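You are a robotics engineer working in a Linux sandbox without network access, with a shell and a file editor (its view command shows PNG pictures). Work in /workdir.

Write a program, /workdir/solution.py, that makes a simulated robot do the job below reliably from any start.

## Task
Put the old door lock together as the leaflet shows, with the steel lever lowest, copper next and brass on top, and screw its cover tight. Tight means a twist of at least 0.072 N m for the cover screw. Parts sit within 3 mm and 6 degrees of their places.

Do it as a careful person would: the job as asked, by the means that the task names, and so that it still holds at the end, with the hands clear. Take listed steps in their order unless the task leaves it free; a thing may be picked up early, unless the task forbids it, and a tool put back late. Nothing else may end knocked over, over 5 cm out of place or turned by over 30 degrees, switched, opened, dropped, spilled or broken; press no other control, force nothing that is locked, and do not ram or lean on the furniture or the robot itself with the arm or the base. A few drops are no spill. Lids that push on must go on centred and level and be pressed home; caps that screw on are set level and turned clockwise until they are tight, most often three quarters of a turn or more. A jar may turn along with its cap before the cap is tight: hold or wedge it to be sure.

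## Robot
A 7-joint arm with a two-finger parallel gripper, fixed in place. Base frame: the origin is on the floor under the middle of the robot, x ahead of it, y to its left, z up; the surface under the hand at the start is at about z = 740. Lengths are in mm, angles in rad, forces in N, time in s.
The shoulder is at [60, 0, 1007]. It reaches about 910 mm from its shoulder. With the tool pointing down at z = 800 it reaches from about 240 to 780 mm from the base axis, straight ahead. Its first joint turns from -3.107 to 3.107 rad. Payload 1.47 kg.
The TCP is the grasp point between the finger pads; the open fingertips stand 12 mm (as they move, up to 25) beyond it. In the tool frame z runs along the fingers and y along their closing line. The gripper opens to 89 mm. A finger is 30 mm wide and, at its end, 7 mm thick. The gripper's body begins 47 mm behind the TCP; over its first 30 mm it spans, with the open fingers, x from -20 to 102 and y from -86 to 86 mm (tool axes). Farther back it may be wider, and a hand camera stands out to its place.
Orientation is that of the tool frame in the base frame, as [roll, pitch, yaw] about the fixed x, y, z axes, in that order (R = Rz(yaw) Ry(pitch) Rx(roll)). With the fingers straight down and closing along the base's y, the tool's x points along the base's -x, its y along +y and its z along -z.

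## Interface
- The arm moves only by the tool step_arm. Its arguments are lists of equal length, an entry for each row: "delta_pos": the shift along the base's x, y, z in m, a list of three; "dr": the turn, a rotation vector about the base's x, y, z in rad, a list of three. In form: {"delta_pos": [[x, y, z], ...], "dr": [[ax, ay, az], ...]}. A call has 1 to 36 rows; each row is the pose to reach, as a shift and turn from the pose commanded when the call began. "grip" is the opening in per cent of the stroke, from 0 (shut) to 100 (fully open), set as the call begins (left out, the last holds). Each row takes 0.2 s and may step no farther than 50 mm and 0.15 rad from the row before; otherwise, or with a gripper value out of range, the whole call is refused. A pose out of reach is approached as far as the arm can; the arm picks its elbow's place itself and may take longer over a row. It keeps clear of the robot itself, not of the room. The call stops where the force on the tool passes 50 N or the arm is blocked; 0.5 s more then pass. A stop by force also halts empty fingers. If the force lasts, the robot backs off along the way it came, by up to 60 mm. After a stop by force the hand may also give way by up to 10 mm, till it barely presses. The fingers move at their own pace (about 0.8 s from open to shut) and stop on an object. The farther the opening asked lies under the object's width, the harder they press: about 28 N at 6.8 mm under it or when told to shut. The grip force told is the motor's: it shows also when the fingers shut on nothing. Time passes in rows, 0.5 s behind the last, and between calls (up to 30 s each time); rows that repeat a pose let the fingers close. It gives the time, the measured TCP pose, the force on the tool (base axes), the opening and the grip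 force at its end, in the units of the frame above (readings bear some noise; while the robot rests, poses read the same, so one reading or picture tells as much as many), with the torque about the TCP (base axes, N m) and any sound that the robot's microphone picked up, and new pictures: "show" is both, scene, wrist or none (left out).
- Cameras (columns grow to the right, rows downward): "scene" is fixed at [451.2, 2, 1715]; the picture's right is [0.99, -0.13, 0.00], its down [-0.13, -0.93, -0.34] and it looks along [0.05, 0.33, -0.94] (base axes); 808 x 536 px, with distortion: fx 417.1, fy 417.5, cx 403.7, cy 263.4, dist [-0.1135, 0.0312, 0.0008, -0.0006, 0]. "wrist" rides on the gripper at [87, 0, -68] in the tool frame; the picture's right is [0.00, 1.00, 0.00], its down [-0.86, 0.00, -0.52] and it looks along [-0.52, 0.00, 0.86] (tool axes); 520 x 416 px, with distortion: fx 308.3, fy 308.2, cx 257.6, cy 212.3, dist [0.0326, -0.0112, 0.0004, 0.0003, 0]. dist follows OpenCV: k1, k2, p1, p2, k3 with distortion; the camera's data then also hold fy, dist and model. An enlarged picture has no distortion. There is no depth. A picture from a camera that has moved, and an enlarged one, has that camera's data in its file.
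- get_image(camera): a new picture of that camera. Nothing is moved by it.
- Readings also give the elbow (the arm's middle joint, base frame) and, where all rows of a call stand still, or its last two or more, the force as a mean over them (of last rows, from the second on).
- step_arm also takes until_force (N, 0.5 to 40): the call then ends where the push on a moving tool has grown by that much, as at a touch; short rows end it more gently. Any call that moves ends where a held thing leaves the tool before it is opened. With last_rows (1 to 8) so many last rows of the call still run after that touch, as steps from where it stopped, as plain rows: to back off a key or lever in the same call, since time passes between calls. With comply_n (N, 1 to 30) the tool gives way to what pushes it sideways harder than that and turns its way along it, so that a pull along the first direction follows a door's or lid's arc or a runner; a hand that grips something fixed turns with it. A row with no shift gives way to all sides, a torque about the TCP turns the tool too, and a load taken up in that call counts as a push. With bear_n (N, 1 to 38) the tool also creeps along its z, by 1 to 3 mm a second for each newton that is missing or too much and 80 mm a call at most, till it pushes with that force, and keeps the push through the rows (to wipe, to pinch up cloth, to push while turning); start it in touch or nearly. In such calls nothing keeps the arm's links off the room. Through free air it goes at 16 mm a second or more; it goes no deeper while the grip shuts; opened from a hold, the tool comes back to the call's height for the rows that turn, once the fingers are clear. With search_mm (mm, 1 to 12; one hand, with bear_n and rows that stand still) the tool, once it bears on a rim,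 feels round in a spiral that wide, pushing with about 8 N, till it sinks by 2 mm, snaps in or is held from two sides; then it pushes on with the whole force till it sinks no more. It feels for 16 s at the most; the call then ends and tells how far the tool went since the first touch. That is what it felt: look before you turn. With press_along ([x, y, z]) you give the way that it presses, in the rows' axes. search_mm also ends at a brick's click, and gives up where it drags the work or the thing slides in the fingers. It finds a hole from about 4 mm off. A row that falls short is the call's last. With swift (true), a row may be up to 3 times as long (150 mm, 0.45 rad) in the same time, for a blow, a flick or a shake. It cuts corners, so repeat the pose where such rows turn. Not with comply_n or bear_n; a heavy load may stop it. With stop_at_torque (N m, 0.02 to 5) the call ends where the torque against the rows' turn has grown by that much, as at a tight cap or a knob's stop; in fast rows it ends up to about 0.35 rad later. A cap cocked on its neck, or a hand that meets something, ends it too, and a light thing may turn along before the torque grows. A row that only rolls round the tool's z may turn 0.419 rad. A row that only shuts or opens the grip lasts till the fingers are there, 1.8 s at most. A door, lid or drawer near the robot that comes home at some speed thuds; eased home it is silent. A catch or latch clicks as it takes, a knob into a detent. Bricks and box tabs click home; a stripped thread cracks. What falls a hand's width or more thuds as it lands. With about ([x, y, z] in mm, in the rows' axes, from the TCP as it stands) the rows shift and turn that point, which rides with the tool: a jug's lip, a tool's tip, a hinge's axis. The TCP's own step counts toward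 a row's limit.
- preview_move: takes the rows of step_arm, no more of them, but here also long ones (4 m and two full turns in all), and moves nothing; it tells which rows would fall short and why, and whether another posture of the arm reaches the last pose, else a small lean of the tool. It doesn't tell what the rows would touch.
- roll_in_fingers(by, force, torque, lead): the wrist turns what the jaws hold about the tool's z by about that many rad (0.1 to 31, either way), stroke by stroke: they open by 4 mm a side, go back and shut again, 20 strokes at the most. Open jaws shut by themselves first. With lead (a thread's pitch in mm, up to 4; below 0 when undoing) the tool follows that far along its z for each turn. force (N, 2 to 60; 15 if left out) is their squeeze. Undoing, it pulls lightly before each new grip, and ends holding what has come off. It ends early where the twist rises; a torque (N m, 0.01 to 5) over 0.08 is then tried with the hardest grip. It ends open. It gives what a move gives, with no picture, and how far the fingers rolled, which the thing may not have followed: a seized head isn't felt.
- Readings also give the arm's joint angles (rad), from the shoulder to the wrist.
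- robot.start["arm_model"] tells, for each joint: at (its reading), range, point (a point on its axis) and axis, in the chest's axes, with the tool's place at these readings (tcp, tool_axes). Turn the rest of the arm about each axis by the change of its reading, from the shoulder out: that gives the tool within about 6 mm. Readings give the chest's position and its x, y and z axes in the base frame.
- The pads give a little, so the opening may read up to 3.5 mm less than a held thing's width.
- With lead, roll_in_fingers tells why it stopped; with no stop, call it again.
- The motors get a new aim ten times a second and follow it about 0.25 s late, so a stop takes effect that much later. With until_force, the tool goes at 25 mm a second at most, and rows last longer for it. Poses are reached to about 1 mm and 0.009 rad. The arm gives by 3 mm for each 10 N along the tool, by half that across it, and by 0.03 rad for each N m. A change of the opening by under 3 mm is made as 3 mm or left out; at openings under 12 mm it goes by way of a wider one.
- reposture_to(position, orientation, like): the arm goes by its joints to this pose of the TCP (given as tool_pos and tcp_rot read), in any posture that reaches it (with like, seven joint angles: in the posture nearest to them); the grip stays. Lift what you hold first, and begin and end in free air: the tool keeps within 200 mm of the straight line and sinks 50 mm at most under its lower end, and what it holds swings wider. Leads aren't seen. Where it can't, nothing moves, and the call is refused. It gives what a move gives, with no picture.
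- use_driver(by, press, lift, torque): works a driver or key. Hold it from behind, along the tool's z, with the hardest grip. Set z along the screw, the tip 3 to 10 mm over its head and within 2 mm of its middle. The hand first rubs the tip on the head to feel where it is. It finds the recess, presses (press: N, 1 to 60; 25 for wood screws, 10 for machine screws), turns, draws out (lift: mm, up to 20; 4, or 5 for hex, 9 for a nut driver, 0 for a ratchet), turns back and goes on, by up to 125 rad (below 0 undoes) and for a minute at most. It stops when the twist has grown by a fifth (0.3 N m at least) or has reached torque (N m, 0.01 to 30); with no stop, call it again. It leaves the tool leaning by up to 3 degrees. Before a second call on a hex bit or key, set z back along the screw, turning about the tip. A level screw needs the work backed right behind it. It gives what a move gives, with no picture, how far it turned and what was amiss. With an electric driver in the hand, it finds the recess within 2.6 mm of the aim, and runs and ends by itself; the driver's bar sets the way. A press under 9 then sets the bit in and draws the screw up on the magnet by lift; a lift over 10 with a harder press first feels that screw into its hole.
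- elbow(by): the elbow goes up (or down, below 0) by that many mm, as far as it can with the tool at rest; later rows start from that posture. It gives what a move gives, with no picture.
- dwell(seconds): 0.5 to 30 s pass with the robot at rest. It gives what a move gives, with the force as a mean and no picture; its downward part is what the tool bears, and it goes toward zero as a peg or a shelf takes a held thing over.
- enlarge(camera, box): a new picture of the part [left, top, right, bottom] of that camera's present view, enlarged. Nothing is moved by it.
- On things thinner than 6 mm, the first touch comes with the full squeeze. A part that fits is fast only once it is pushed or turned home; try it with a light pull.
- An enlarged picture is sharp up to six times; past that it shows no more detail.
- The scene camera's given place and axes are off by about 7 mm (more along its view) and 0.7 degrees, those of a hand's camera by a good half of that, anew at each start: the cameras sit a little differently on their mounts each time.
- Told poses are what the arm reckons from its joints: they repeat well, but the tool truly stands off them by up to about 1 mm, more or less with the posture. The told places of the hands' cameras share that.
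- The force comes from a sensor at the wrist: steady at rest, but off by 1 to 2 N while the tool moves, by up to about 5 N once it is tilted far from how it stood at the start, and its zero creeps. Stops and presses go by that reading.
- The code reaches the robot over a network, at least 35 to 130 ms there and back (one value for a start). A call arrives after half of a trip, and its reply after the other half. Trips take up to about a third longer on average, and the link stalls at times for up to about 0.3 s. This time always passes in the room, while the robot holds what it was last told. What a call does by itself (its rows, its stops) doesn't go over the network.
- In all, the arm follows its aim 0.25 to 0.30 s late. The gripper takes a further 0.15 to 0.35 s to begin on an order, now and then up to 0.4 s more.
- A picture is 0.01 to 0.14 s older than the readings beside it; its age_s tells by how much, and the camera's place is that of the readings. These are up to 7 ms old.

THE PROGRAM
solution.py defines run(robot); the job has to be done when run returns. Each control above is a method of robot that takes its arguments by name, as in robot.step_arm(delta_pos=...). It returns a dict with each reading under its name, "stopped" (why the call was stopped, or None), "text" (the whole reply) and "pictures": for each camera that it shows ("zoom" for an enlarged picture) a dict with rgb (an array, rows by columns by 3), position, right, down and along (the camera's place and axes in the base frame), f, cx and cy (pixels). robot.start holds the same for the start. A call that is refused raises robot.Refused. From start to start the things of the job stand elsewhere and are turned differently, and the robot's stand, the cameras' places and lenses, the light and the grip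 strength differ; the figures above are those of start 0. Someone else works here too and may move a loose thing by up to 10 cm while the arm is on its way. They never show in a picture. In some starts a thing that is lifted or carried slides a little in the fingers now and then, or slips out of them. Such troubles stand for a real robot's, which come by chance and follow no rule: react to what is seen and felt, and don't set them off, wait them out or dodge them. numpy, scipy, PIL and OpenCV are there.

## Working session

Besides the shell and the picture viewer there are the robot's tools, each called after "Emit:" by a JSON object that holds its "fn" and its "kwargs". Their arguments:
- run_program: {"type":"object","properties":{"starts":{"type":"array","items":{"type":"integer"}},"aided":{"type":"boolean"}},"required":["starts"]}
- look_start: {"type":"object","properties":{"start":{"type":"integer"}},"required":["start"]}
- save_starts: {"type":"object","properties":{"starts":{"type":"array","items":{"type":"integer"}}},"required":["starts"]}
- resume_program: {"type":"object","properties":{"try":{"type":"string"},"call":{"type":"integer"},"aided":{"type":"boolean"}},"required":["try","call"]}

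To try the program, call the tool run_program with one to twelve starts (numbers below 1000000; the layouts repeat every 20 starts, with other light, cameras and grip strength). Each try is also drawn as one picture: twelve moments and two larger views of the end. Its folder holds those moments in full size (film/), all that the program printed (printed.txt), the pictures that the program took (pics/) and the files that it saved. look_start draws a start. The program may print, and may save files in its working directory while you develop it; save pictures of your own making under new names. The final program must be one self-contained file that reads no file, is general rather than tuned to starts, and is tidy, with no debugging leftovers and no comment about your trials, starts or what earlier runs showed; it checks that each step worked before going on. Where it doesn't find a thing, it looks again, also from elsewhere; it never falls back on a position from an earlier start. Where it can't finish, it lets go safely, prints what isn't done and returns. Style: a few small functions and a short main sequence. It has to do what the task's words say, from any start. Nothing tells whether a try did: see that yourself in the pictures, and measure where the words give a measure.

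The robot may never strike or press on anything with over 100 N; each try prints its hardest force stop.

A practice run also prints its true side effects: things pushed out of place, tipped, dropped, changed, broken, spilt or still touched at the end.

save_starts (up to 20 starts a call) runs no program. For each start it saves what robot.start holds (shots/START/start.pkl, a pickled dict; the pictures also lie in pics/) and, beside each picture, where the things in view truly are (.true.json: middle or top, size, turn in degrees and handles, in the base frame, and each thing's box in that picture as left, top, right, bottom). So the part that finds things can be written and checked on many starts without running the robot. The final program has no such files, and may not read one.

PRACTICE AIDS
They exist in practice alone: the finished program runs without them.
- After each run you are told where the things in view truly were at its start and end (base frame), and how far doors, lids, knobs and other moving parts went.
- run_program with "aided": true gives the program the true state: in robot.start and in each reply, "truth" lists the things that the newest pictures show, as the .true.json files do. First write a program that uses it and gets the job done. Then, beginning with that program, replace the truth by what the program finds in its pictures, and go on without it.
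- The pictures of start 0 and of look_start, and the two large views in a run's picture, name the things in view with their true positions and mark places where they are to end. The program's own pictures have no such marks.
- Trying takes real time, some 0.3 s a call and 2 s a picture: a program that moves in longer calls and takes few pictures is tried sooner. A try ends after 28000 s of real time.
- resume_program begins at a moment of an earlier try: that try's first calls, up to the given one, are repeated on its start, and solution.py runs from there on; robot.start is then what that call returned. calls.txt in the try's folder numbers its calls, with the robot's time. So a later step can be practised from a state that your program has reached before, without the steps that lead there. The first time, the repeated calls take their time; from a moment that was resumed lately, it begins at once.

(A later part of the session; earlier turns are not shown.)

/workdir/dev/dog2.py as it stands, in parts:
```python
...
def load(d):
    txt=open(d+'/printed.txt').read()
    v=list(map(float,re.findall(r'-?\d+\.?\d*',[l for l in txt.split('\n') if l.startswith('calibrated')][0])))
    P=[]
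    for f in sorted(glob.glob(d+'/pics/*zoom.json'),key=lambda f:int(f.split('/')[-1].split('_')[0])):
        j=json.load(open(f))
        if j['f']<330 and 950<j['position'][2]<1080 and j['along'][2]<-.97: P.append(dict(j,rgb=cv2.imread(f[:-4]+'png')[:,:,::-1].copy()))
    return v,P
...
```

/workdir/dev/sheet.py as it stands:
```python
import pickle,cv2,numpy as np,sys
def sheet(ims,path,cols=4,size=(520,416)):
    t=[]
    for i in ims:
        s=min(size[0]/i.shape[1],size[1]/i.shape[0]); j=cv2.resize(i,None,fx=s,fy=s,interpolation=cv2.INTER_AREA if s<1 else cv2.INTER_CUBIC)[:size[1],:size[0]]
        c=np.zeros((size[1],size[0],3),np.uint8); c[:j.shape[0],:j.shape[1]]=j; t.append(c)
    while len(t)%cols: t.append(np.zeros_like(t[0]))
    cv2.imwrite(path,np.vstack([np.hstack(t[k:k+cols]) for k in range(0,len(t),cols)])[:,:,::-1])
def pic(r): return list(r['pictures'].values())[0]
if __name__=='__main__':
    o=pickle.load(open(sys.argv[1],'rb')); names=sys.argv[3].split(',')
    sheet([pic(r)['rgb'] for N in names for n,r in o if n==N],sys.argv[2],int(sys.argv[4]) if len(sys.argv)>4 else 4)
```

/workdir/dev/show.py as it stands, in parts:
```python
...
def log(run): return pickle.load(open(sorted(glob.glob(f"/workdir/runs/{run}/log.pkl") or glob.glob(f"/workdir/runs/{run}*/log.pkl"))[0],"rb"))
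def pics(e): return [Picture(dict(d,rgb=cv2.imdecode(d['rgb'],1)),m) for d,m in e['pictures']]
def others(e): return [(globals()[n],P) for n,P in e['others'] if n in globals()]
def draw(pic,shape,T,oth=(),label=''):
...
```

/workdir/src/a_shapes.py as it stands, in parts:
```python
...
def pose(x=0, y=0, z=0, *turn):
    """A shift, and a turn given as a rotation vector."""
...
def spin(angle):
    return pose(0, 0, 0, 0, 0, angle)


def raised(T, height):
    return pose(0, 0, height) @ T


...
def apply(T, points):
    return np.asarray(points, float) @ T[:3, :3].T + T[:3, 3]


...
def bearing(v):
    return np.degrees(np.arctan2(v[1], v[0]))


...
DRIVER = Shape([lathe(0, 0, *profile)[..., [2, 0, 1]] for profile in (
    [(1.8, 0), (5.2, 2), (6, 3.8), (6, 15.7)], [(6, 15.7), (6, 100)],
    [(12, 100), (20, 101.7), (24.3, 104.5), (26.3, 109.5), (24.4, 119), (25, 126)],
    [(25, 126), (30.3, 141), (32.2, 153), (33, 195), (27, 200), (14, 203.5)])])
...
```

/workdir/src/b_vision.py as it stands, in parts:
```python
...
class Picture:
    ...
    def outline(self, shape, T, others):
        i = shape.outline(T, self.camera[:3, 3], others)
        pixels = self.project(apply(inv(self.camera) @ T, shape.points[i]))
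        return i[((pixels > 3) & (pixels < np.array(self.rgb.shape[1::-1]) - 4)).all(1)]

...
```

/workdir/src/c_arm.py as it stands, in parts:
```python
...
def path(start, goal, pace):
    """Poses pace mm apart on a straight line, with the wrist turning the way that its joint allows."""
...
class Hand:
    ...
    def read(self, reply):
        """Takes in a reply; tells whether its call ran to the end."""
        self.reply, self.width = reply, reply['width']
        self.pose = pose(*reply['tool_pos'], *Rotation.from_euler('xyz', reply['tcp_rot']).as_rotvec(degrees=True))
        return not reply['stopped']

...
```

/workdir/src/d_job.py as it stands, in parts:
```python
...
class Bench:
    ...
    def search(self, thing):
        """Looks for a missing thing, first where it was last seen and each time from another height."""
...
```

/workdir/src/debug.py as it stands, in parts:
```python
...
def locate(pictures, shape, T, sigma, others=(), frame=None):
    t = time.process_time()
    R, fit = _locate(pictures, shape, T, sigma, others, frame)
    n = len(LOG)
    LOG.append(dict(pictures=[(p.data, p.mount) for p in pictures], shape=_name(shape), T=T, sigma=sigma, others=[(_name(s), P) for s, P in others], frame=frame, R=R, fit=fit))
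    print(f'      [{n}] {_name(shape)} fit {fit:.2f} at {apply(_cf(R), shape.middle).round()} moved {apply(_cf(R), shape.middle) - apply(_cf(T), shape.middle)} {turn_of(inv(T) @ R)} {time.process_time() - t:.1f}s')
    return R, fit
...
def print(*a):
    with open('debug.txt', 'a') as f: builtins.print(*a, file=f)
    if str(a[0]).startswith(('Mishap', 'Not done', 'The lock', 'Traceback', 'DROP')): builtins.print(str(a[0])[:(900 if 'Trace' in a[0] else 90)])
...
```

```bash
cd /workdir; awk '/== pick hub 253/{f=1} f' runs/019_start17/debug.txt | grep -n HUB | tail -n +28 | head -20 | cut -c1-120; grep -n "found" runs/019_start17/debug.txt | head -14;  awk '/== pick screwdriver/{f=1} f' runs/019_start4/debug.txt | grep -v '^      \[' | grep -v guess | cut -c1-170 | head -70
```

```text
31:      [125] HUB fit 0.27 at [118.  85.  -4.] moved [ 2.9  -0.23 -0.03] [ 1.24 -4.79 -0.39] 0.6s
32:      [126] HUB fit 0.28 at [118.  85.  -5.] moved [ 2.93  0.17 -0.14] [ 9.1  -5.01 -0.69] 0.6s
33:      [127] HUB fit 0.27 at [118.  85.  -4.] moved [ 2.91 -0.25  0.08] [-8.03 -7.29 -0.69] 0.6s
34:      [128] HUB fit 0.28 at [114.  85.  -6.] moved [-0.23 -0.02 -1.39] [11.1   1.88  0.23] 0.6s
35:      [129] HUB fit 0.23 at [117.  86.  -5.] moved [ 2.43  0.68 -0.15] [ 4.95  6.76 -0.07] 0.6s
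36:      [130] HUB fit 0.28 at [114.  85.  -6.] moved [-0.41  0.03 -1.6 ] [ 2.22 -1.38  1.13] 0.6s
37:      [131] HUB fit 0.47 at [115.  85. -11.] moved [0.17 0.12 0.25] [ 0.9   0.32 -0.03] 0.5s
40:      [132] HUB fit 0.68 at [114.  85. -11.] moved [-0.54 -0.04  0.04] [ 0.   -0.   -0.05] 0.4s
41:      [133] HUB fit 0.66 at [114.  85. -11.] moved [-0.12  0.09 -0.  ] [ 0.   -0.   -0.02] 0.2s
46:      [134] HUB fit 0.66 at [115.  86. -11.] moved [ 0.27  0.08 -0.  ] [-0.   -0.    0.06] 0.4s
47:      [135] HUB fit 0.70 at [115.  85. -11.] moved [ 0.09 -0.17  0.03] [-0. -0. -0.] 0.1s
52:      [136] HUB fit 0.64 at [114.  85. -11.] moved [-0.39  0.09  0.02] [-0.   -0.   -0.02] 0.2s
53:      [137] HUB fit 0.64 at [115.  85. -11.] moved [ 0.2  -0.02 -0.05] [-0.   -0.01  0.03] 0.2s
55:      [138] HUB fit 0.70 at [114.  85.  29.] moved [ 0.33 -0.34 -0.06] [0.05 0.02 0.02] 0.3s
56:      [139] HUB fit 0.71 at [114.  85.  29.] moved [-0.06 -0.03 -0.16] [-0.    0.03 -0.  ] 0.5s
57:      [140] HUB fit 0.70 at [114.  85.  29.] moved [0. 0. 0.] [ 0. -0.  0.] 0.3s
58:      [141] HUB fit 0.70 at [114.  85.  29.] moved [-0.05 -0.03 -0.13] [ 0.01  0.03 -0.  ] 0.4s
59:      [142] HUB fit 0.70 at [114.  85.  29.] moved [-0.   -0.   -0.01] [-0. -0.  0.] 0.2s
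62:      [143] HUB fit 0.50 at [33. 29. 31.] moved [ 0.69 -0.38 -0.07] [-0.02  0.04  0.04] 0.3s
63:      [144] HUB fit 0.51 at [33. 29. 31.] moved [ 0.   -0.02 -0.03] [-0.01  0.04  0.  ] 0.5s
152:  found screwdriver (array([313., 328., 754.]), -57)
153:  found hub (array([661., 351., 750.]), -26)
154:  found dead bolt (array([291., 592., 749.]), -30)
155:  found latch bolt (array([403., 678., 748.]), -68)
156:  found steel lever (array([239., 482., 755.]), -44)
157:  found copper lever (array([261., 535., 756.]), -46)
158:  found brass lever (array([178., 455., 755.]), -43)
159:  found cover (array([521., 173., 749.]), -54)
160:  found screw (array([569., 295., 767.]), -45)
161:  found rose (array([711., 273., 746.]), -90)
162:  found knob (array([671., 191., 782.]), -45)
163:  found key (array([615., 248., 778.]), -45)
186:  found hub (array([570., 356., 751.]), 75)
275:  found dead bolt (array([291., 593., 749.]), -33)
== pick screwdriver 531.4
   plan (148, 0, -13) lean [ 0. 60. -0.] roll 107 clash [0, 0]
   lowered 0.08 [0.23 0.8 ] t 549.3 F [1.0, -0.9, -1.9] M [0.32, 0.1, 0.14] w 40.9
   held [ 0.07 -0.38  0.12] [-0.12 -0.06  0.2 ] t 553.2 F [1.0, -0.9, -3.1] M [0.31, 0.1, 0.13] w 33.5
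DROP screwdriver share 0.59 at [   0. -111.   86.]
Mishap with the screwdriver: released
== pick screwdriver 568.9
  over [   0. -111.] 260
  found screwdriver (array([421., -30., 755.]), -98)
  inspected screwdriver [421.5 -28.2 758.7] z axis [0.09 0.26 0.96] -97
   plan (148, 0, -13) lean [ 0. 60. -0.] roll 93 clash [0, 0]
   lowered 0.52 [-0.06 -0.1 ] t 640.8 F [0.5, -0.7, -1.3] M [0.21, 0.05, 0.08] w 41.2
   held [ 0.09 -0.21 -0.3 ] [ 0.11  0.55 -0.19] t 644.8 F [0.6, -0.9, -2.3] M [0.2, 0.06, 0.07] w 28.8
== put screwdriver 655.3
   held [-0.66 -0.55  5.79] [-0.26  8.16  0.39] t 661.7 F [1.2, -0.8, -2.3] M [0.29, 0.08, 0.12] w 28.8
   lowered 6.11 [4.33 0.89] t 677.1 F [0.6, -0.7, -1.2] M [0.24, 0.1, 0.11] w 28.8
   held [-0.35  0.08  0.19] [-0.06  0.18  0.06] t 695.7 F [0.7, -0.8, -2.6] M [0.22, 0.08, 0.1] w 28.8
   lowered 5.74 [4.2  0.41] t 711.8 F [0.2, -0.6, -0.8] M [0.23, 0.09, 0.09] w 28.8
   held [ 0.73  0.02 -0.03] [ 0.    0.82 -0.07] t 730.2 F [0.7, -0.6, -2.6] M [0.2, 0.09, 0.08] w 28.8
   lowered 5.30 [3.84 0.66] t 742.6 F [0.7, -0.3, -0.8] M [0.18, 0.07, 0.08] w 28.8
Mishap with the screwdriver: it does not go in
== put screwdriver 763.0
   held [-0.05  0.22  0.33] [-0.03  0.04 -0.13] t 765.6 F [0.6, -0.8, -2.4] M [0.21, 0.07, 0.08] w 28.5
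   lowered 5.13 [3.71 0.31] t 778.1 F [0.4, -0.6, -0.6] M [0.21, 0.1, 0.08] w 28.5
   held [-0.43 -0.42  0.23] [ 0.09  0.06 -0.05] t 796.5 F [0.6, -0.9, -2.7] M [0.26, 0.07, 0.08] w 28.5
   lowered 4.96 [3.21 0.33] t 807.9 F [0.4, -0.7, -1.1] M [0.23, 0.07, 0.07] w 28.5
   held [-0.18  0.33  0.49] [-0.11 -0.35  0.06] t 826.6 F [0.4, -1.0, -2.6] M [0.26, 0.05, 0.06] w 28.5
   lowered 4.88 [3.42 0.2 ] t 838.8 F [-0.1, -0.8, -0.5] M [0.29, 0.09, 0.06] w 28.5
   lowered 29.70 [21.97  0.57] t 862.5 F [0.1, -0.9, -1.4] M [0.27, 0.07, 0.07] w 28.5
== pick screwdriver 866.1
  over [  15. -139.] 220
  found screwdriver (array([432., -48., 754.]), -90)
  inspected screwdriver [431.6 -47.8 753.3] z axis [0.27 0.05 0.96] -90
   plan (148, 0, -13) lean [ 4.83 60.13 -0.  ] roll 100 clash [0, 0]
   lowered -0.59 [-0.36  0.11] t 911.0 F [0.8, -0.9, -2.0] M [0.32, 0.09, 0.12] w 41.5
   held [ 0.06 -0.47 -0.13] [ 0.04 -0.01  0.06] t 914.8 F [0.8, -0.9, -3.1] M [0.31, 0.1, 0.11] w 34.1
== put screwdriver 914.8
   held [ 0.27  0.1  -0.22] [-0.03 -0.09  0.28] t 919.2 F [0.6, -0.8, -2.7] M [0.26, 0.04, 0.1] w 34.1
   lowered 1.41 [ 1.1  -0.01] t 932.3 F [0.6, -1.0, -1.9] M [0.31, 0.08, 0.15] w 34.1
   check
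== pick rose 936.0
   plan (0, 6, -1) lean [20. -0.  0.] roll 33 clash [0, 5]
   lowered -0.35 [-0.35 -0.03] t 951.3 F [0.1, -0.5, -0.3] M [0.08, 0.01, 0.06] w 55.2
   held [ 0.49 -0.01  0.15] [-0.08  0.04 -0.04] t 955.7 F [0.0, -0.1, -0.8] M [0.02, -0.01, 0.02] w 45.6
== put rose 955.7
DROP rose share 0.24 at [210. 218.  51.]
Mishap with the rose: released
== pick rose 967.1
  over [210. 218.] 330
  found rose (array([ 788., -248.,  748.]), -74)
  inspected rose [ 788.2 -247.2  746.8] z axis [ 0.   -0.01  1.  ] -75
   plan (0, 6, -1) lean [20. -0.  0.] roll 32 clash [0, 0]
   lowered 0.28 [ 0.46 -0.35] t 998.9 F [-0.1, -0.4, -0.5] M [0.07, -0.04, 0.04] w 54.9
   held [ 0.02 -0.26  0.07] [-0.34  0.07 -0.25] t 1003.5 F [-0.2, -0.1, -1.0] M [0.03, -0.06, 0.03] w 45.6
== put rose 1003.5
   held [ 0.45 -0.07  0.08] [-0.16 -0.03 -0.11] t 1008.1 F [0.1, -0.2, -0.7] M [0.03, 0.01, 0.04] w 45.6
   lowered 0.42 [ 0.17 -0.46] t 1020.0 F [-0.4, 0.0, 0.2] M [-0.02, -0.04, 0.02] w 45.6
   check
== pick knob 1023.7
   plan (0, 0, 50) lean [-0. -0.  0.] roll 29 clash [0, 0]
   lowered -0.51 [ 0.26 -0.55] t 1038.3 F [0.1, 0.1, 0.0] M [0.0, 0.01, 0.03] w 59.5
   held [ 0.16 -0.53  0.17] [-0.4  -0.57  0.06] t 1042.3 F [0.0, 0.0, -2.0] M [0.0, -0.01, 0.03] w 49.9
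== put knob 1042.3
   held [ 0.2   0.04 -0.03] [-0.21  0.1   0.05] t 1047.7 F [-0.1, 0.0, -1.5] M [0.0, 0.0, 0.02] w 49.9
   lowered 0.18 [ 0.06 -0.49] t 1061.9 F [0.2, 0.1, -0.1] M [0.01, 0.02, 0.03] w 49.9
   check
== pick key 1065.3
   plan (0, 0, 48) lean [ 0. -0.  0.] roll 113 clash [0, 0]
   lowered 0.22 [0.26 0.6 ] t 1080.1 F [0.2, 0.0, -0.2] M [0.0, 0.03, 0.02] w 13.6
   held [-0.3   0.13 -0.01] [-0.06 -0.31 -0.01] t 1084.2 F [0.0, 0.1, -0.6] M [-0.01, 0.0, 0.02] w 4.0
```

```bash
cd /workdir; ls shots | head -3; f=$(ls shots/0/pics/*scene*.true.json shots/0/*scene*.true.json 2>/dev/null | head -1); python3 -c "
import json,sys
d=json.load(open('$f'))
for t in (d if isinstance(d,list) else d.get('things',d)): print(t)
" | cut -c1-260; cat dev/sub.py; cat dev/regress.py | head -50; ls runs/019_start0/pics | head -5; du -sh runs; df -h /workdir | tail -1
```

```text
0
1
10
{'name': 'latch bolt', 'centre': [450.0, 659.0, 747.0], 'size': [84.0, 22.0, 14.0], 'yaw': -43.0, 'tilt': 0, 'foot_top_z': [740.0, 755.0], 'box': [355, 149, 385, 169]}
{'name': 'dead bolt', 'centre': [300.0, 596.0, 748.0], 'size': [131.0, 26.0, 15.0], 'yaw': -42.0, 'tilt': 0, 'foot_top_z': [740.0, 755.0], 'box': [294, 168, 338, 202]}
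{'name': 'spindle hub', 'centre': [585.0, 406.0, 750.0], 'size': [22.0, 39.0, 19.0], 'yaw': -23.0, 'tilt': 0, 'foot_top_z': [740.0, 759.0], 'box': [431, 227, 440, 243]}
{'name': 'steel lever', 'centre': [219.0, 481.0, 755.0], 'size': [79.0, 26.0, 3.0], 'yaw': -45.0, 'tilt': 0, 'foot_top_z': [754.0, 757.0], 'box': [273, 215, 301, 238]}
{'name': 'copper lever', 'centre': [258.0, 520.0, 755.0], 'size': [79.0, 27.0, 3.0], 'yaw': -45.0, 'tilt': 0, 'foot_top_z': [754.0, 757.0], 'box': [287, 200, 315, 221]}
{'name': 'brass lever', 'centre': [179.0, 441.0, 755.0], 'size': [79.0, 28.0, 3.0], 'yaw': -45.0, 'tilt': 0, 'foot_top_z': [754.0, 757.0], 'box': [257, 232, 285, 255]}
{'name': 'lock cover', 'centre': [526.0, 131.0, 748.0], 'size': [150.0, 116.0, 16.0], 'yaw': -48.0, 'tilt': 0, 'foot_top_z': [740.0, 756.0], 'box': [389, 309, 471, 390]}
{'name': 'knob rose', 'centre': [656.0, 323.0, 744.0], 'size': [46.0, 46.0, 9.0], 'yaw': -17.0, 'tilt': 0, 'foot_top_z': [740.0, 749.0], 'box': [460, 253, 478, 272]}
{'name': 'door knob', 'centre': [668.0, 194.0, 781.0], 'size': [50.0, 50.0, 74.0], 'yaw': -45.0, 'tilt': 0, 'foot_top_z': [744.0, 818.0], 'box': [479, 295, 502, 317]}
{'name': 'door key', 'centre': [612.0, 251.0, 777.0], 'size': [28.0, 6.0, 67.0], 'yaw': -45.0, 'tilt': 0, 'foot_top_z': [744.0, 811.0], 'box': [454, 282, 466, 292]}
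{'name': 'cover screw', 'centre': [566.0, 297.0, 766.0], 'size': [9.0, 9.0, 20.0], 'yaw': -45.0, 'tilt': 0, 'foot_top_z': [756.0, 776.0]}
{'name': 'cross screwdriver', 'centre': [319.0, 300.0, 755.0], 'size': [204.0, 34.0, 31.0], 'yaw': 136.0, 'tilt': 0, 'foot_top_z': [740.0, 771.0], 'handles': [[360.0, 261.0, 755.0]], 'box': [301, 268, 369, 319]}
def sub(p,*pairs):
    s=open('/workdir/src/'+p+'.py').read()
    for a,b in pairs:
        assert s.count(a)==1,(a,s.count(a))
        s=s.replace(a,b)
    open('/workdir/src/'+p+'.py','w').write(s)
"""regress.py run... : all logged fits again with the present code; shows those that differ"""
import sys
sys.path.insert(0,'/workdir/dev')
from show import *
for run in sys.argv[1:]:
    L=log(run); d=[]
    for n,e in enumerate(L):
        if e['fit']<0.3 or e['shape']=='KNOB': continue
        sh=globals()[e['shape']]
        R,f=locate(pics(e),sh,e['T'],e['sigma'],others(e),e['frame'])
        off=norm(apply(R,sh.points[::50])-apply(e['R'],sh.points[::50]),axis=1).mean(); d.append(f-e['fit'])
        if abs(f-e['fit'])>0.05: print(run,n,e['shape'],e['sigma'],round(e['fit'],2),'->',round(f,2),'off',round(off,2),flush=True)
    print(run,len(d),np.mean(d))
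000_scene.json
000_scene.png
000_wrist.json
000_wrist.png
003_zoom.json
1.9G	runs
/dev/vda        252G  3.6G   78G   5% /
```

```bash
cd /workdir; cat > dev/insp.py <<'E'
"""insp.py run... : the flat hypothesis against the logged two-view inspections"""
import sys,re
sys.path.insert(0,'/workdir/dev')
from show import *
for run in sys.argv[1:]:
    L=log(run); txt=open(glob.glob(f'/workdir/runs/{run}/debug.txt')[0]).read()
    table=float(re.search(r'calibrated \[\s*\S+\s+\S+\s+([\d.]+)',txt).group(1))-21
    for n,e in enumerate(L):
        if list(e['sigma'])!=[2,2,2,3,3,3]: continue
        sh=globals()[e['shape']]; T=e['R']; m=apply(T,sh.middle)
        lies=(0,0,7.5,0,-2.7,0) if sh is DRIVER else (0,0,0)
        flat=pose(*m[:2],table)@spin(bearing(T[:3,0]))@pose(*-sh.middle[:2],0)@pose(*lies)
        F,f=locate(pics(e),sh,flat,[3,3,0.7,0,0,3],others(e))
        singles=[round(locate([p],sh,T,[1,1,0.3,0,0,1],others(e))[1],2) for p in pics(e)]
        print(run,n,e['shape'],'loose %.2f'%e['fit'],'dz %.1f'%(m-apply(flat,sh.middle))[2],T[:3,2],'flat %.2f'%f,'dz %.1f'%(F-flat)[2,3],singles)
E
python3 dev/insp.py 019_start0 019_start4 019_start14 019_start16 019_start17 019_start19
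```

```text
019_start0 233 DEAD_BOLT loose 0.77 dz 5.8 [-0.02 -0.04  1.  ] flat 0.56 dz -0.0 [np.float64(0.82), np.float64(0.69)]
019_start0 319 DEAD_BOLT loose 0.60 dz 27.8 [-0.04 -0.04  1.  ] flat 0.00 dz 0.0 [np.float64(0.77), np.float64(0.81)]
019_start4 249 DRIVER loose 0.46 dz 5.4 [0.09 0.26 0.96] flat 0.43 dz -0.1 [np.float64(0.49), np.float64(0.58)]
019_start4 326 DRIVER loose 0.50 dz -0.0 [0.27 0.05 0.96] flat 0.49 dz 0.1 [np.float64(0.79), np.float64(0.73)]
019_start4 377 ROSE loose 0.50 dz 0.2 [ 0.   -0.01  1.  ] flat 0.49 dz 0.2 [np.float64(0.75), np.float64(0.67)]
019_start14 239 LATCH loose 0.53 dz 7.5 [ 0.17 -0.2   0.97] flat 0.49 dz -0.5 [np.float64(0.56), np.float64(0.57)]
019_start14 280 LATCH loose 0.70 dz 1.6 [0.02 0.01 1.  ] flat 0.65 dz 1.4 [np.float64(0.71), np.float64(0.64)]
019_start14 359 LEVER16 loose 0.81 dz 14.8 [0.02 0.01 1.  ] flat 0.22 dz 0.2 [np.float64(0.83), np.float64(0.79)]
019_start14 410 COVER loose 0.77 dz 42.6 [-0.    0.04  1.  ] flat 0.23 dz 0.1 [np.float64(0.71), np.float64(0.8)]
019_start14 497 ROSE loose 0.83 dz 0.2 [ 0. -0.  1.] flat 0.82 dz 0.1 [np.float64(0.84), np.float64(0.88)]
019_start16 149 DEAD_BOLT loose 0.90 dz 0.4 [0.01 0.01 1.  ] flat 0.89 dz 0.4 [np.float64(0.88), np.float64(0.93)]
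019_start16 202 LATCH loose 0.77 dz 1.3 [ 0.   -0.01  1.  ] flat 0.76 dz 1.0 [np.float64(0.82), np.float64(0.84)]
019_start16 253 LEVER14 loose 0.87 dz 14.7 [-0.01 -0.01  1.  ] flat 0.23 dz 0.2 [np.float64(0.88), np.float64(0.88)]
019_start16 285 LEVER14 loose 0.85 dz 14.2 [-0.  0.  1.] flat 0.23 dz 0.3 [np.float64(0.86), np.float64(0.86)]
019_start16 364 COVER loose 0.69 dz 0.5 [-0. -0.  1.] flat 0.67 dz 0.5 [np.float64(0.6), np.float64(0.75)]
019_start17 131 HUB loose 0.47 dz 0.9 [-0.  0.  1.] flat 0.45 dz 0.5 [np.float64(0.64), np.float64(0.7)]
019_start17 187 DEAD_BOLT loose 0.57 dz 0.7 [0.03 0.04 1.  ] flat 0.54 dz 0.7 [np.float64(0.69), np.float64(0.73)]
019_start19 145 DEAD_BOLT loose 0.76 dz 21.7 [0.02 0.02 1.  ] flat 0.00 dz 0.0 [np.float64(0.82), np.float64(0.89)]
```

```bash
cd /workdir; python3 - <<'E'
import sys
sys.path.insert(0,'/workdir/dev')
from show import *
ims=[]
for run,n in (('019_start4',249),('019_start14',239),('019_start14',280)):
    e=log(run)[n]
    for p in pics(e): ims.append(draw(p,globals()[e['shape']],e['R'],others(e),f"{run} {n} {e['fit']:.2f}"))
sheet(ims,'/workdir/pics/a.png',2,(800,640))
E
awk '/DROP latch/{f=1} f' runs/019_start14/debug.txt | grep -v '^      \[' | grep -v guess | cut -c1-170 | head -32
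```

```text
DROP latch bolt share 0.80 at [-100.   49.   41.]
Mishap with the latch bolt: released
== pick latch bolt 320.0
  over [-100.   49.] 260
  over [-210  130] 260
  over [ 20 150] 260
  over [-210  -70] 260
  over [   0 -140] 260
  over [240 130] 260
  over [240 -90] 260
  found latch bolt (array([391., 483., 762.]), -48)
  inspected latch bolt [399.  474.1 754.8] z axis [ 0.17 -0.2   0.97] -48
   plan (-20, 0, 1) lean [  0. -18.   0.] roll 80 clash [0, 13]
   lowered -0.27 [ 0.19 -0.13] t 465.6 F [0.3, 0.3, -0.2] M [-0.05, 0.03, 0.01] w 26.4
   held [ 1.14 -0.55  4.83] [-0.32  6.37 -0.81] t 469.5 F [0.3, 0.1, -1.1] M [-0.01, 0.06, 0.01] w 18.0
== put latch bolt 469.5
Mishap with the latch bolt: the arm fell short
== put latch bolt 477.2
   lowered 26.81 [-8.09  0.25] t 489.5 F [0.6, 0.2, 0.0] M [-0.04, 0.05, -0.02] w 18.0
== pick latch bolt 493.1
  over [-231.   94.] 220
  found latch bolt (array([326., 611., 749.]), -50)
  inspected latch bolt [326.3 610.8 749. ] z axis [0.02 0.01 1.  ] -50
   plan (11, 0, 2) lean [ 0. -0.  0.] roll 69 clash [0, 0]
   lowered -0.54 [-0.03  0.03] t 544.3 F [0.4, 0.2, -0.2] M [-0.03, 0.05, 0.02] w 15.7
   held [ 0.2  -0.9  -0.05] [-0.13 -0.16  0.09] t 548.3 F [0.3, 0.4, -1.2] M [-0.07, 0.04, 0.02] w 6.1
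== put latch bolt 548.3
   held [-0.59 -0.21  0.11] [-0.1  -0.35  0.04] t 553.4 F [0.3, 0.3, -0.9] M [-0.05, 0.04, 0.02] w 6.1
   lowered 6.00 [ 0.39 -0.45] t 566.5 F [0.1, -0.2, 0.5] M [-0.08, 0.08, 0.01] w 6.1
   check
== pick steel lever 569.9
   plan (-25, -0.7999999999999998, -1.5) lean [ 0. -0.  0.] roll 70 clash [0, 0]
```

View /workdir/pics/a.png

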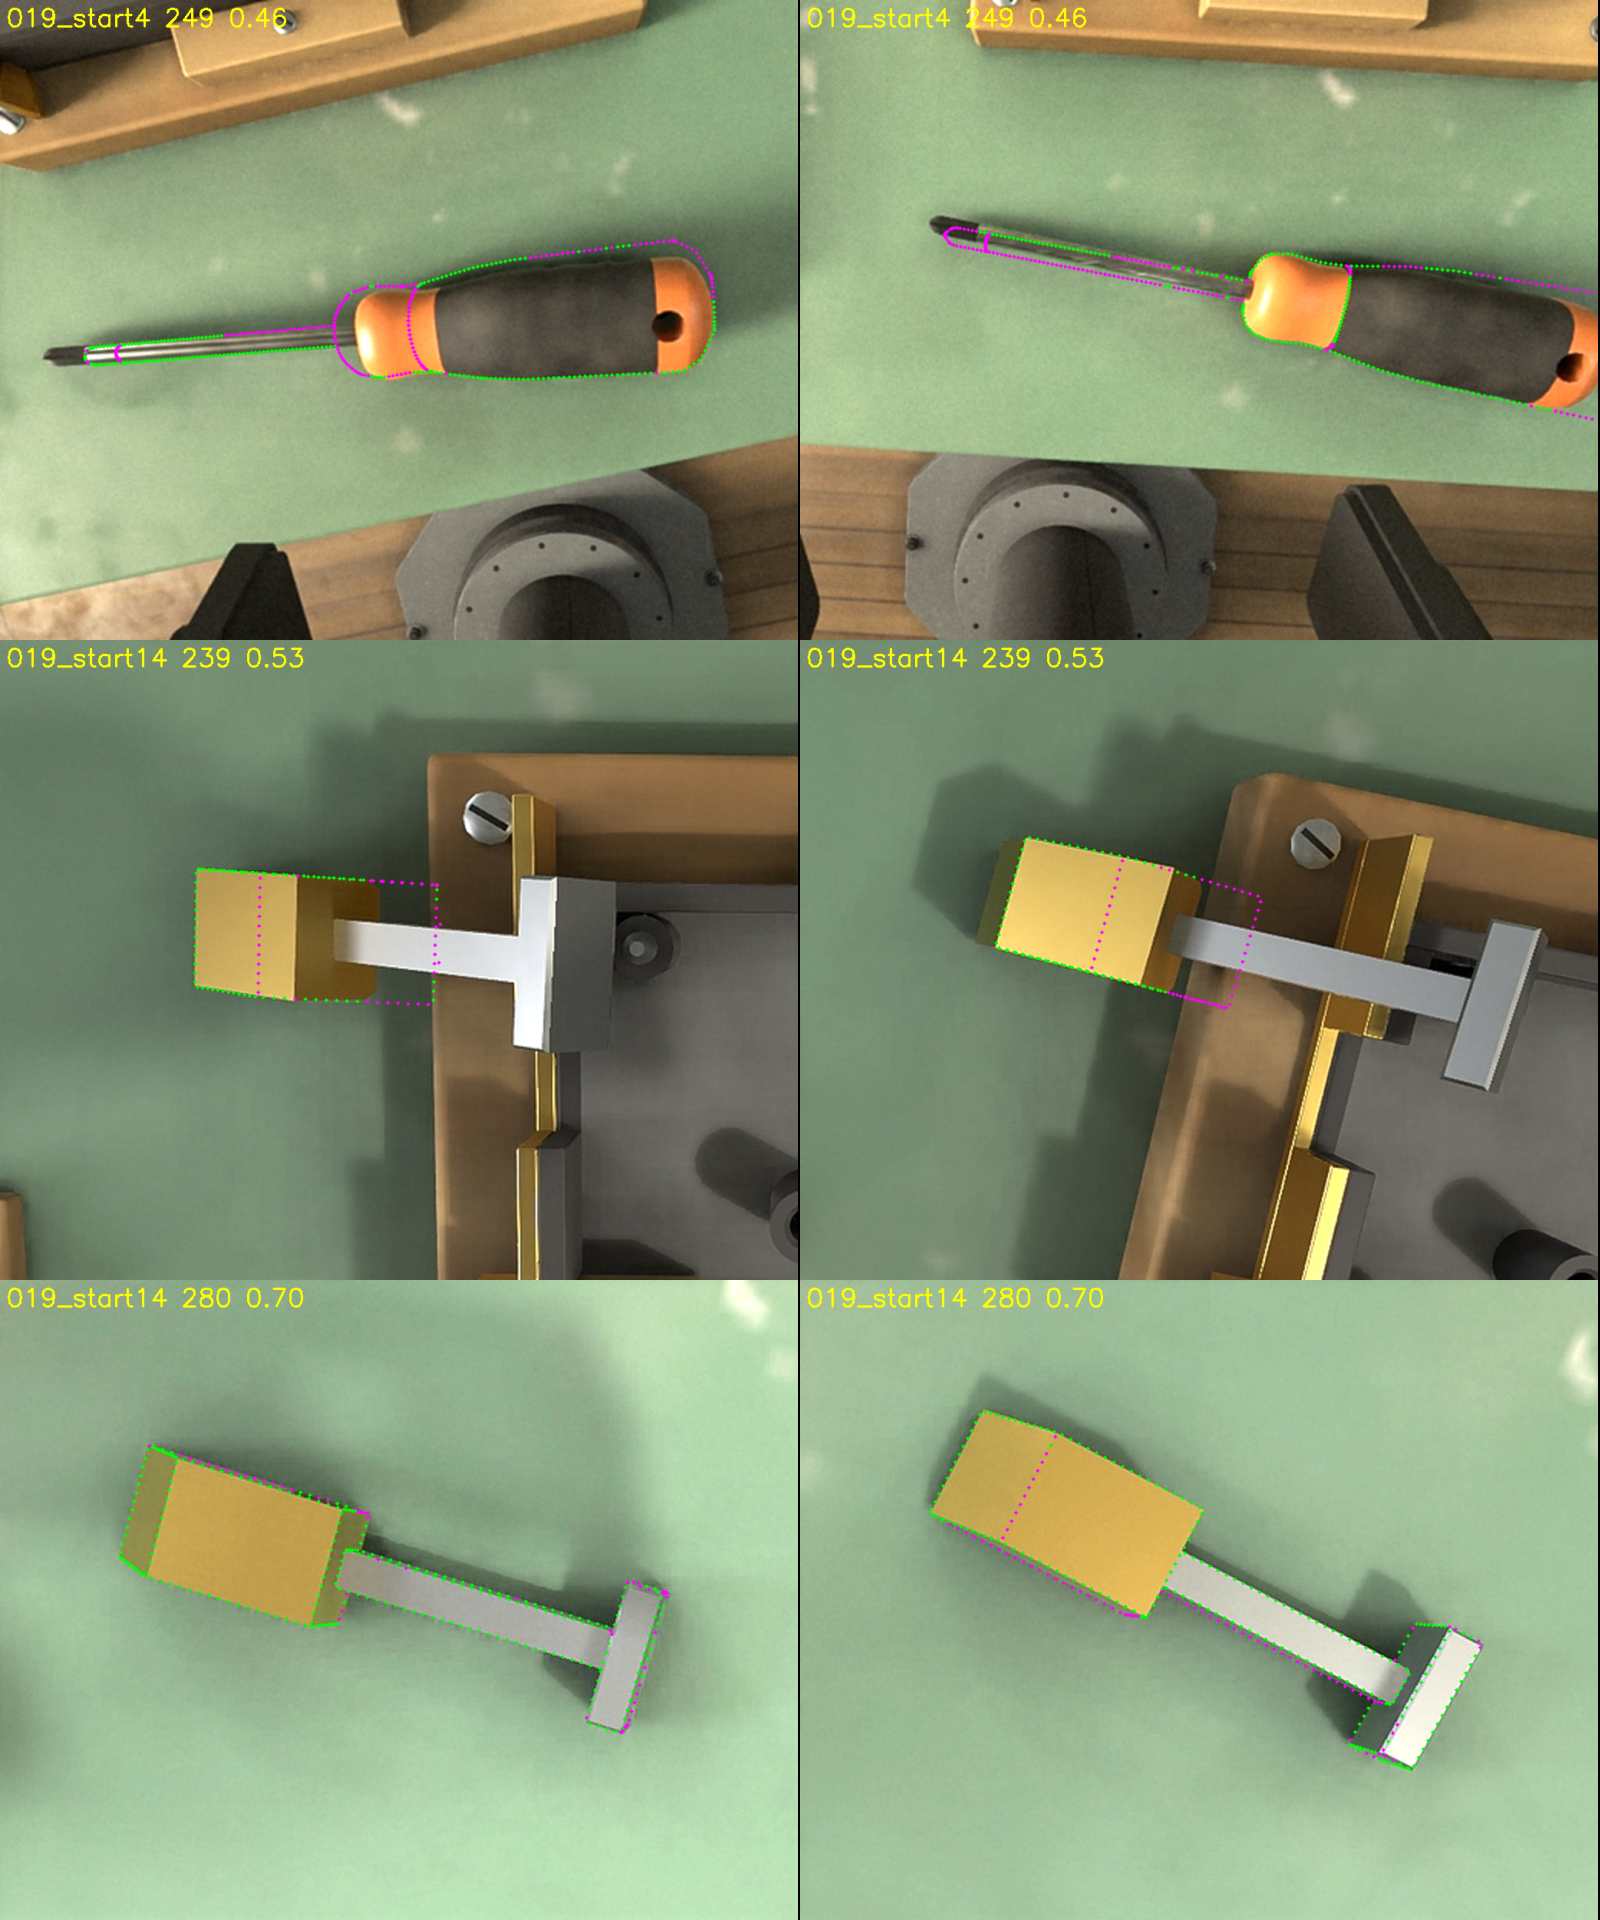

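```bash
cd /workdir; cat > dev/insp2.py <<'E'
"""multi-start inspection offline"""
import sys,re,time
sys.path.insert(0,'/workdir/dev')
from show import *
UP=np.array([0,0,1.])
def best(f): return max(f,key=lambda x:x[1])
def match(sh,T,sigma,P,O):
    T,fit=locate(P,sh,T,sigma,O)
    return T,fit*np.mean([len(p.outline(sh,T,O))/len(p.outline(sh,T,[]))for p in P])
ims=[]
for run,n in (('019_start4',249),('019_start14',239),('019_start0',233),('019_start19',145)):
    L=log(run); e=L[n]; sh=globals()[e['shape']]; P=pics(e); O=others(e); T0=L[n-27]['T']
    t=time.time()
    found=match(sh,T0,[5,5,3,2,2,4],P,O); print(run,'start %.2f'%found[1])
    for k in range(4):
        T=found[0]; m=apply(T,sh.middle)
        tries=[raised(T,z)@pose(*sh.middle,x,y,0)@pose(*-sh.middle) for z in (0,-7,7) for x,y in ((0,0),(0,-14),(0,14),(0,28),(0,-28),(-20,0),(20,0))]
        new=best(match(sh,T,[8,8,4,5,5,5.1],P,O) for T in tries)
        new=best([new,match(sh,new[0],[2,2,2,3,3,3],P,O)])
        print('  ',k,'%.2f'%new[1],apply(new[0],sh.middle),new[0][:3,2],round(time.time()-t))
        if new[1]<1.05*found[1]: found=best([found,new]); break
        found=new
    for p in P: ims.append(draw(p,sh,found[0],O,f"{run} {n} {found[1]:.2f}"))
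sheet(ims,'/workdir/pics/a.png',4,(500,400))
E
python3 dev/insp2.py
```

```text
019_start4 start 0.46
   0 0.49 [421.42 -29.8  753.22] [-0.11  0.08  0.99] 9
   1 0.48 [421.35 -29.77 753.16] [-0.42  0.12  0.9 ] 18
019_start14 start 0.21
   0 0.60 [391.23 482.76 768.  ] [-0.32  0.35  0.88] 5
   1 0.59 [391.21 482.75 768.01] [-0.32  0.36  0.88] 9
019_start0 start 0.18
   0 0.33 [611.67 483.74 756.63] [0.06 0.13 0.99] 7
   1 0.33 [612.29 483.25 756.59] [0.06 0.13 0.99] 13
019_start19 start 0.68
   0 0.72 [401.58 379.97 769.25] [-0.01 -0.01  1.  ] 8
   1 0.72 [401.58 379.97 769.25] [-0.01 -0.01  1.  ] 15
```

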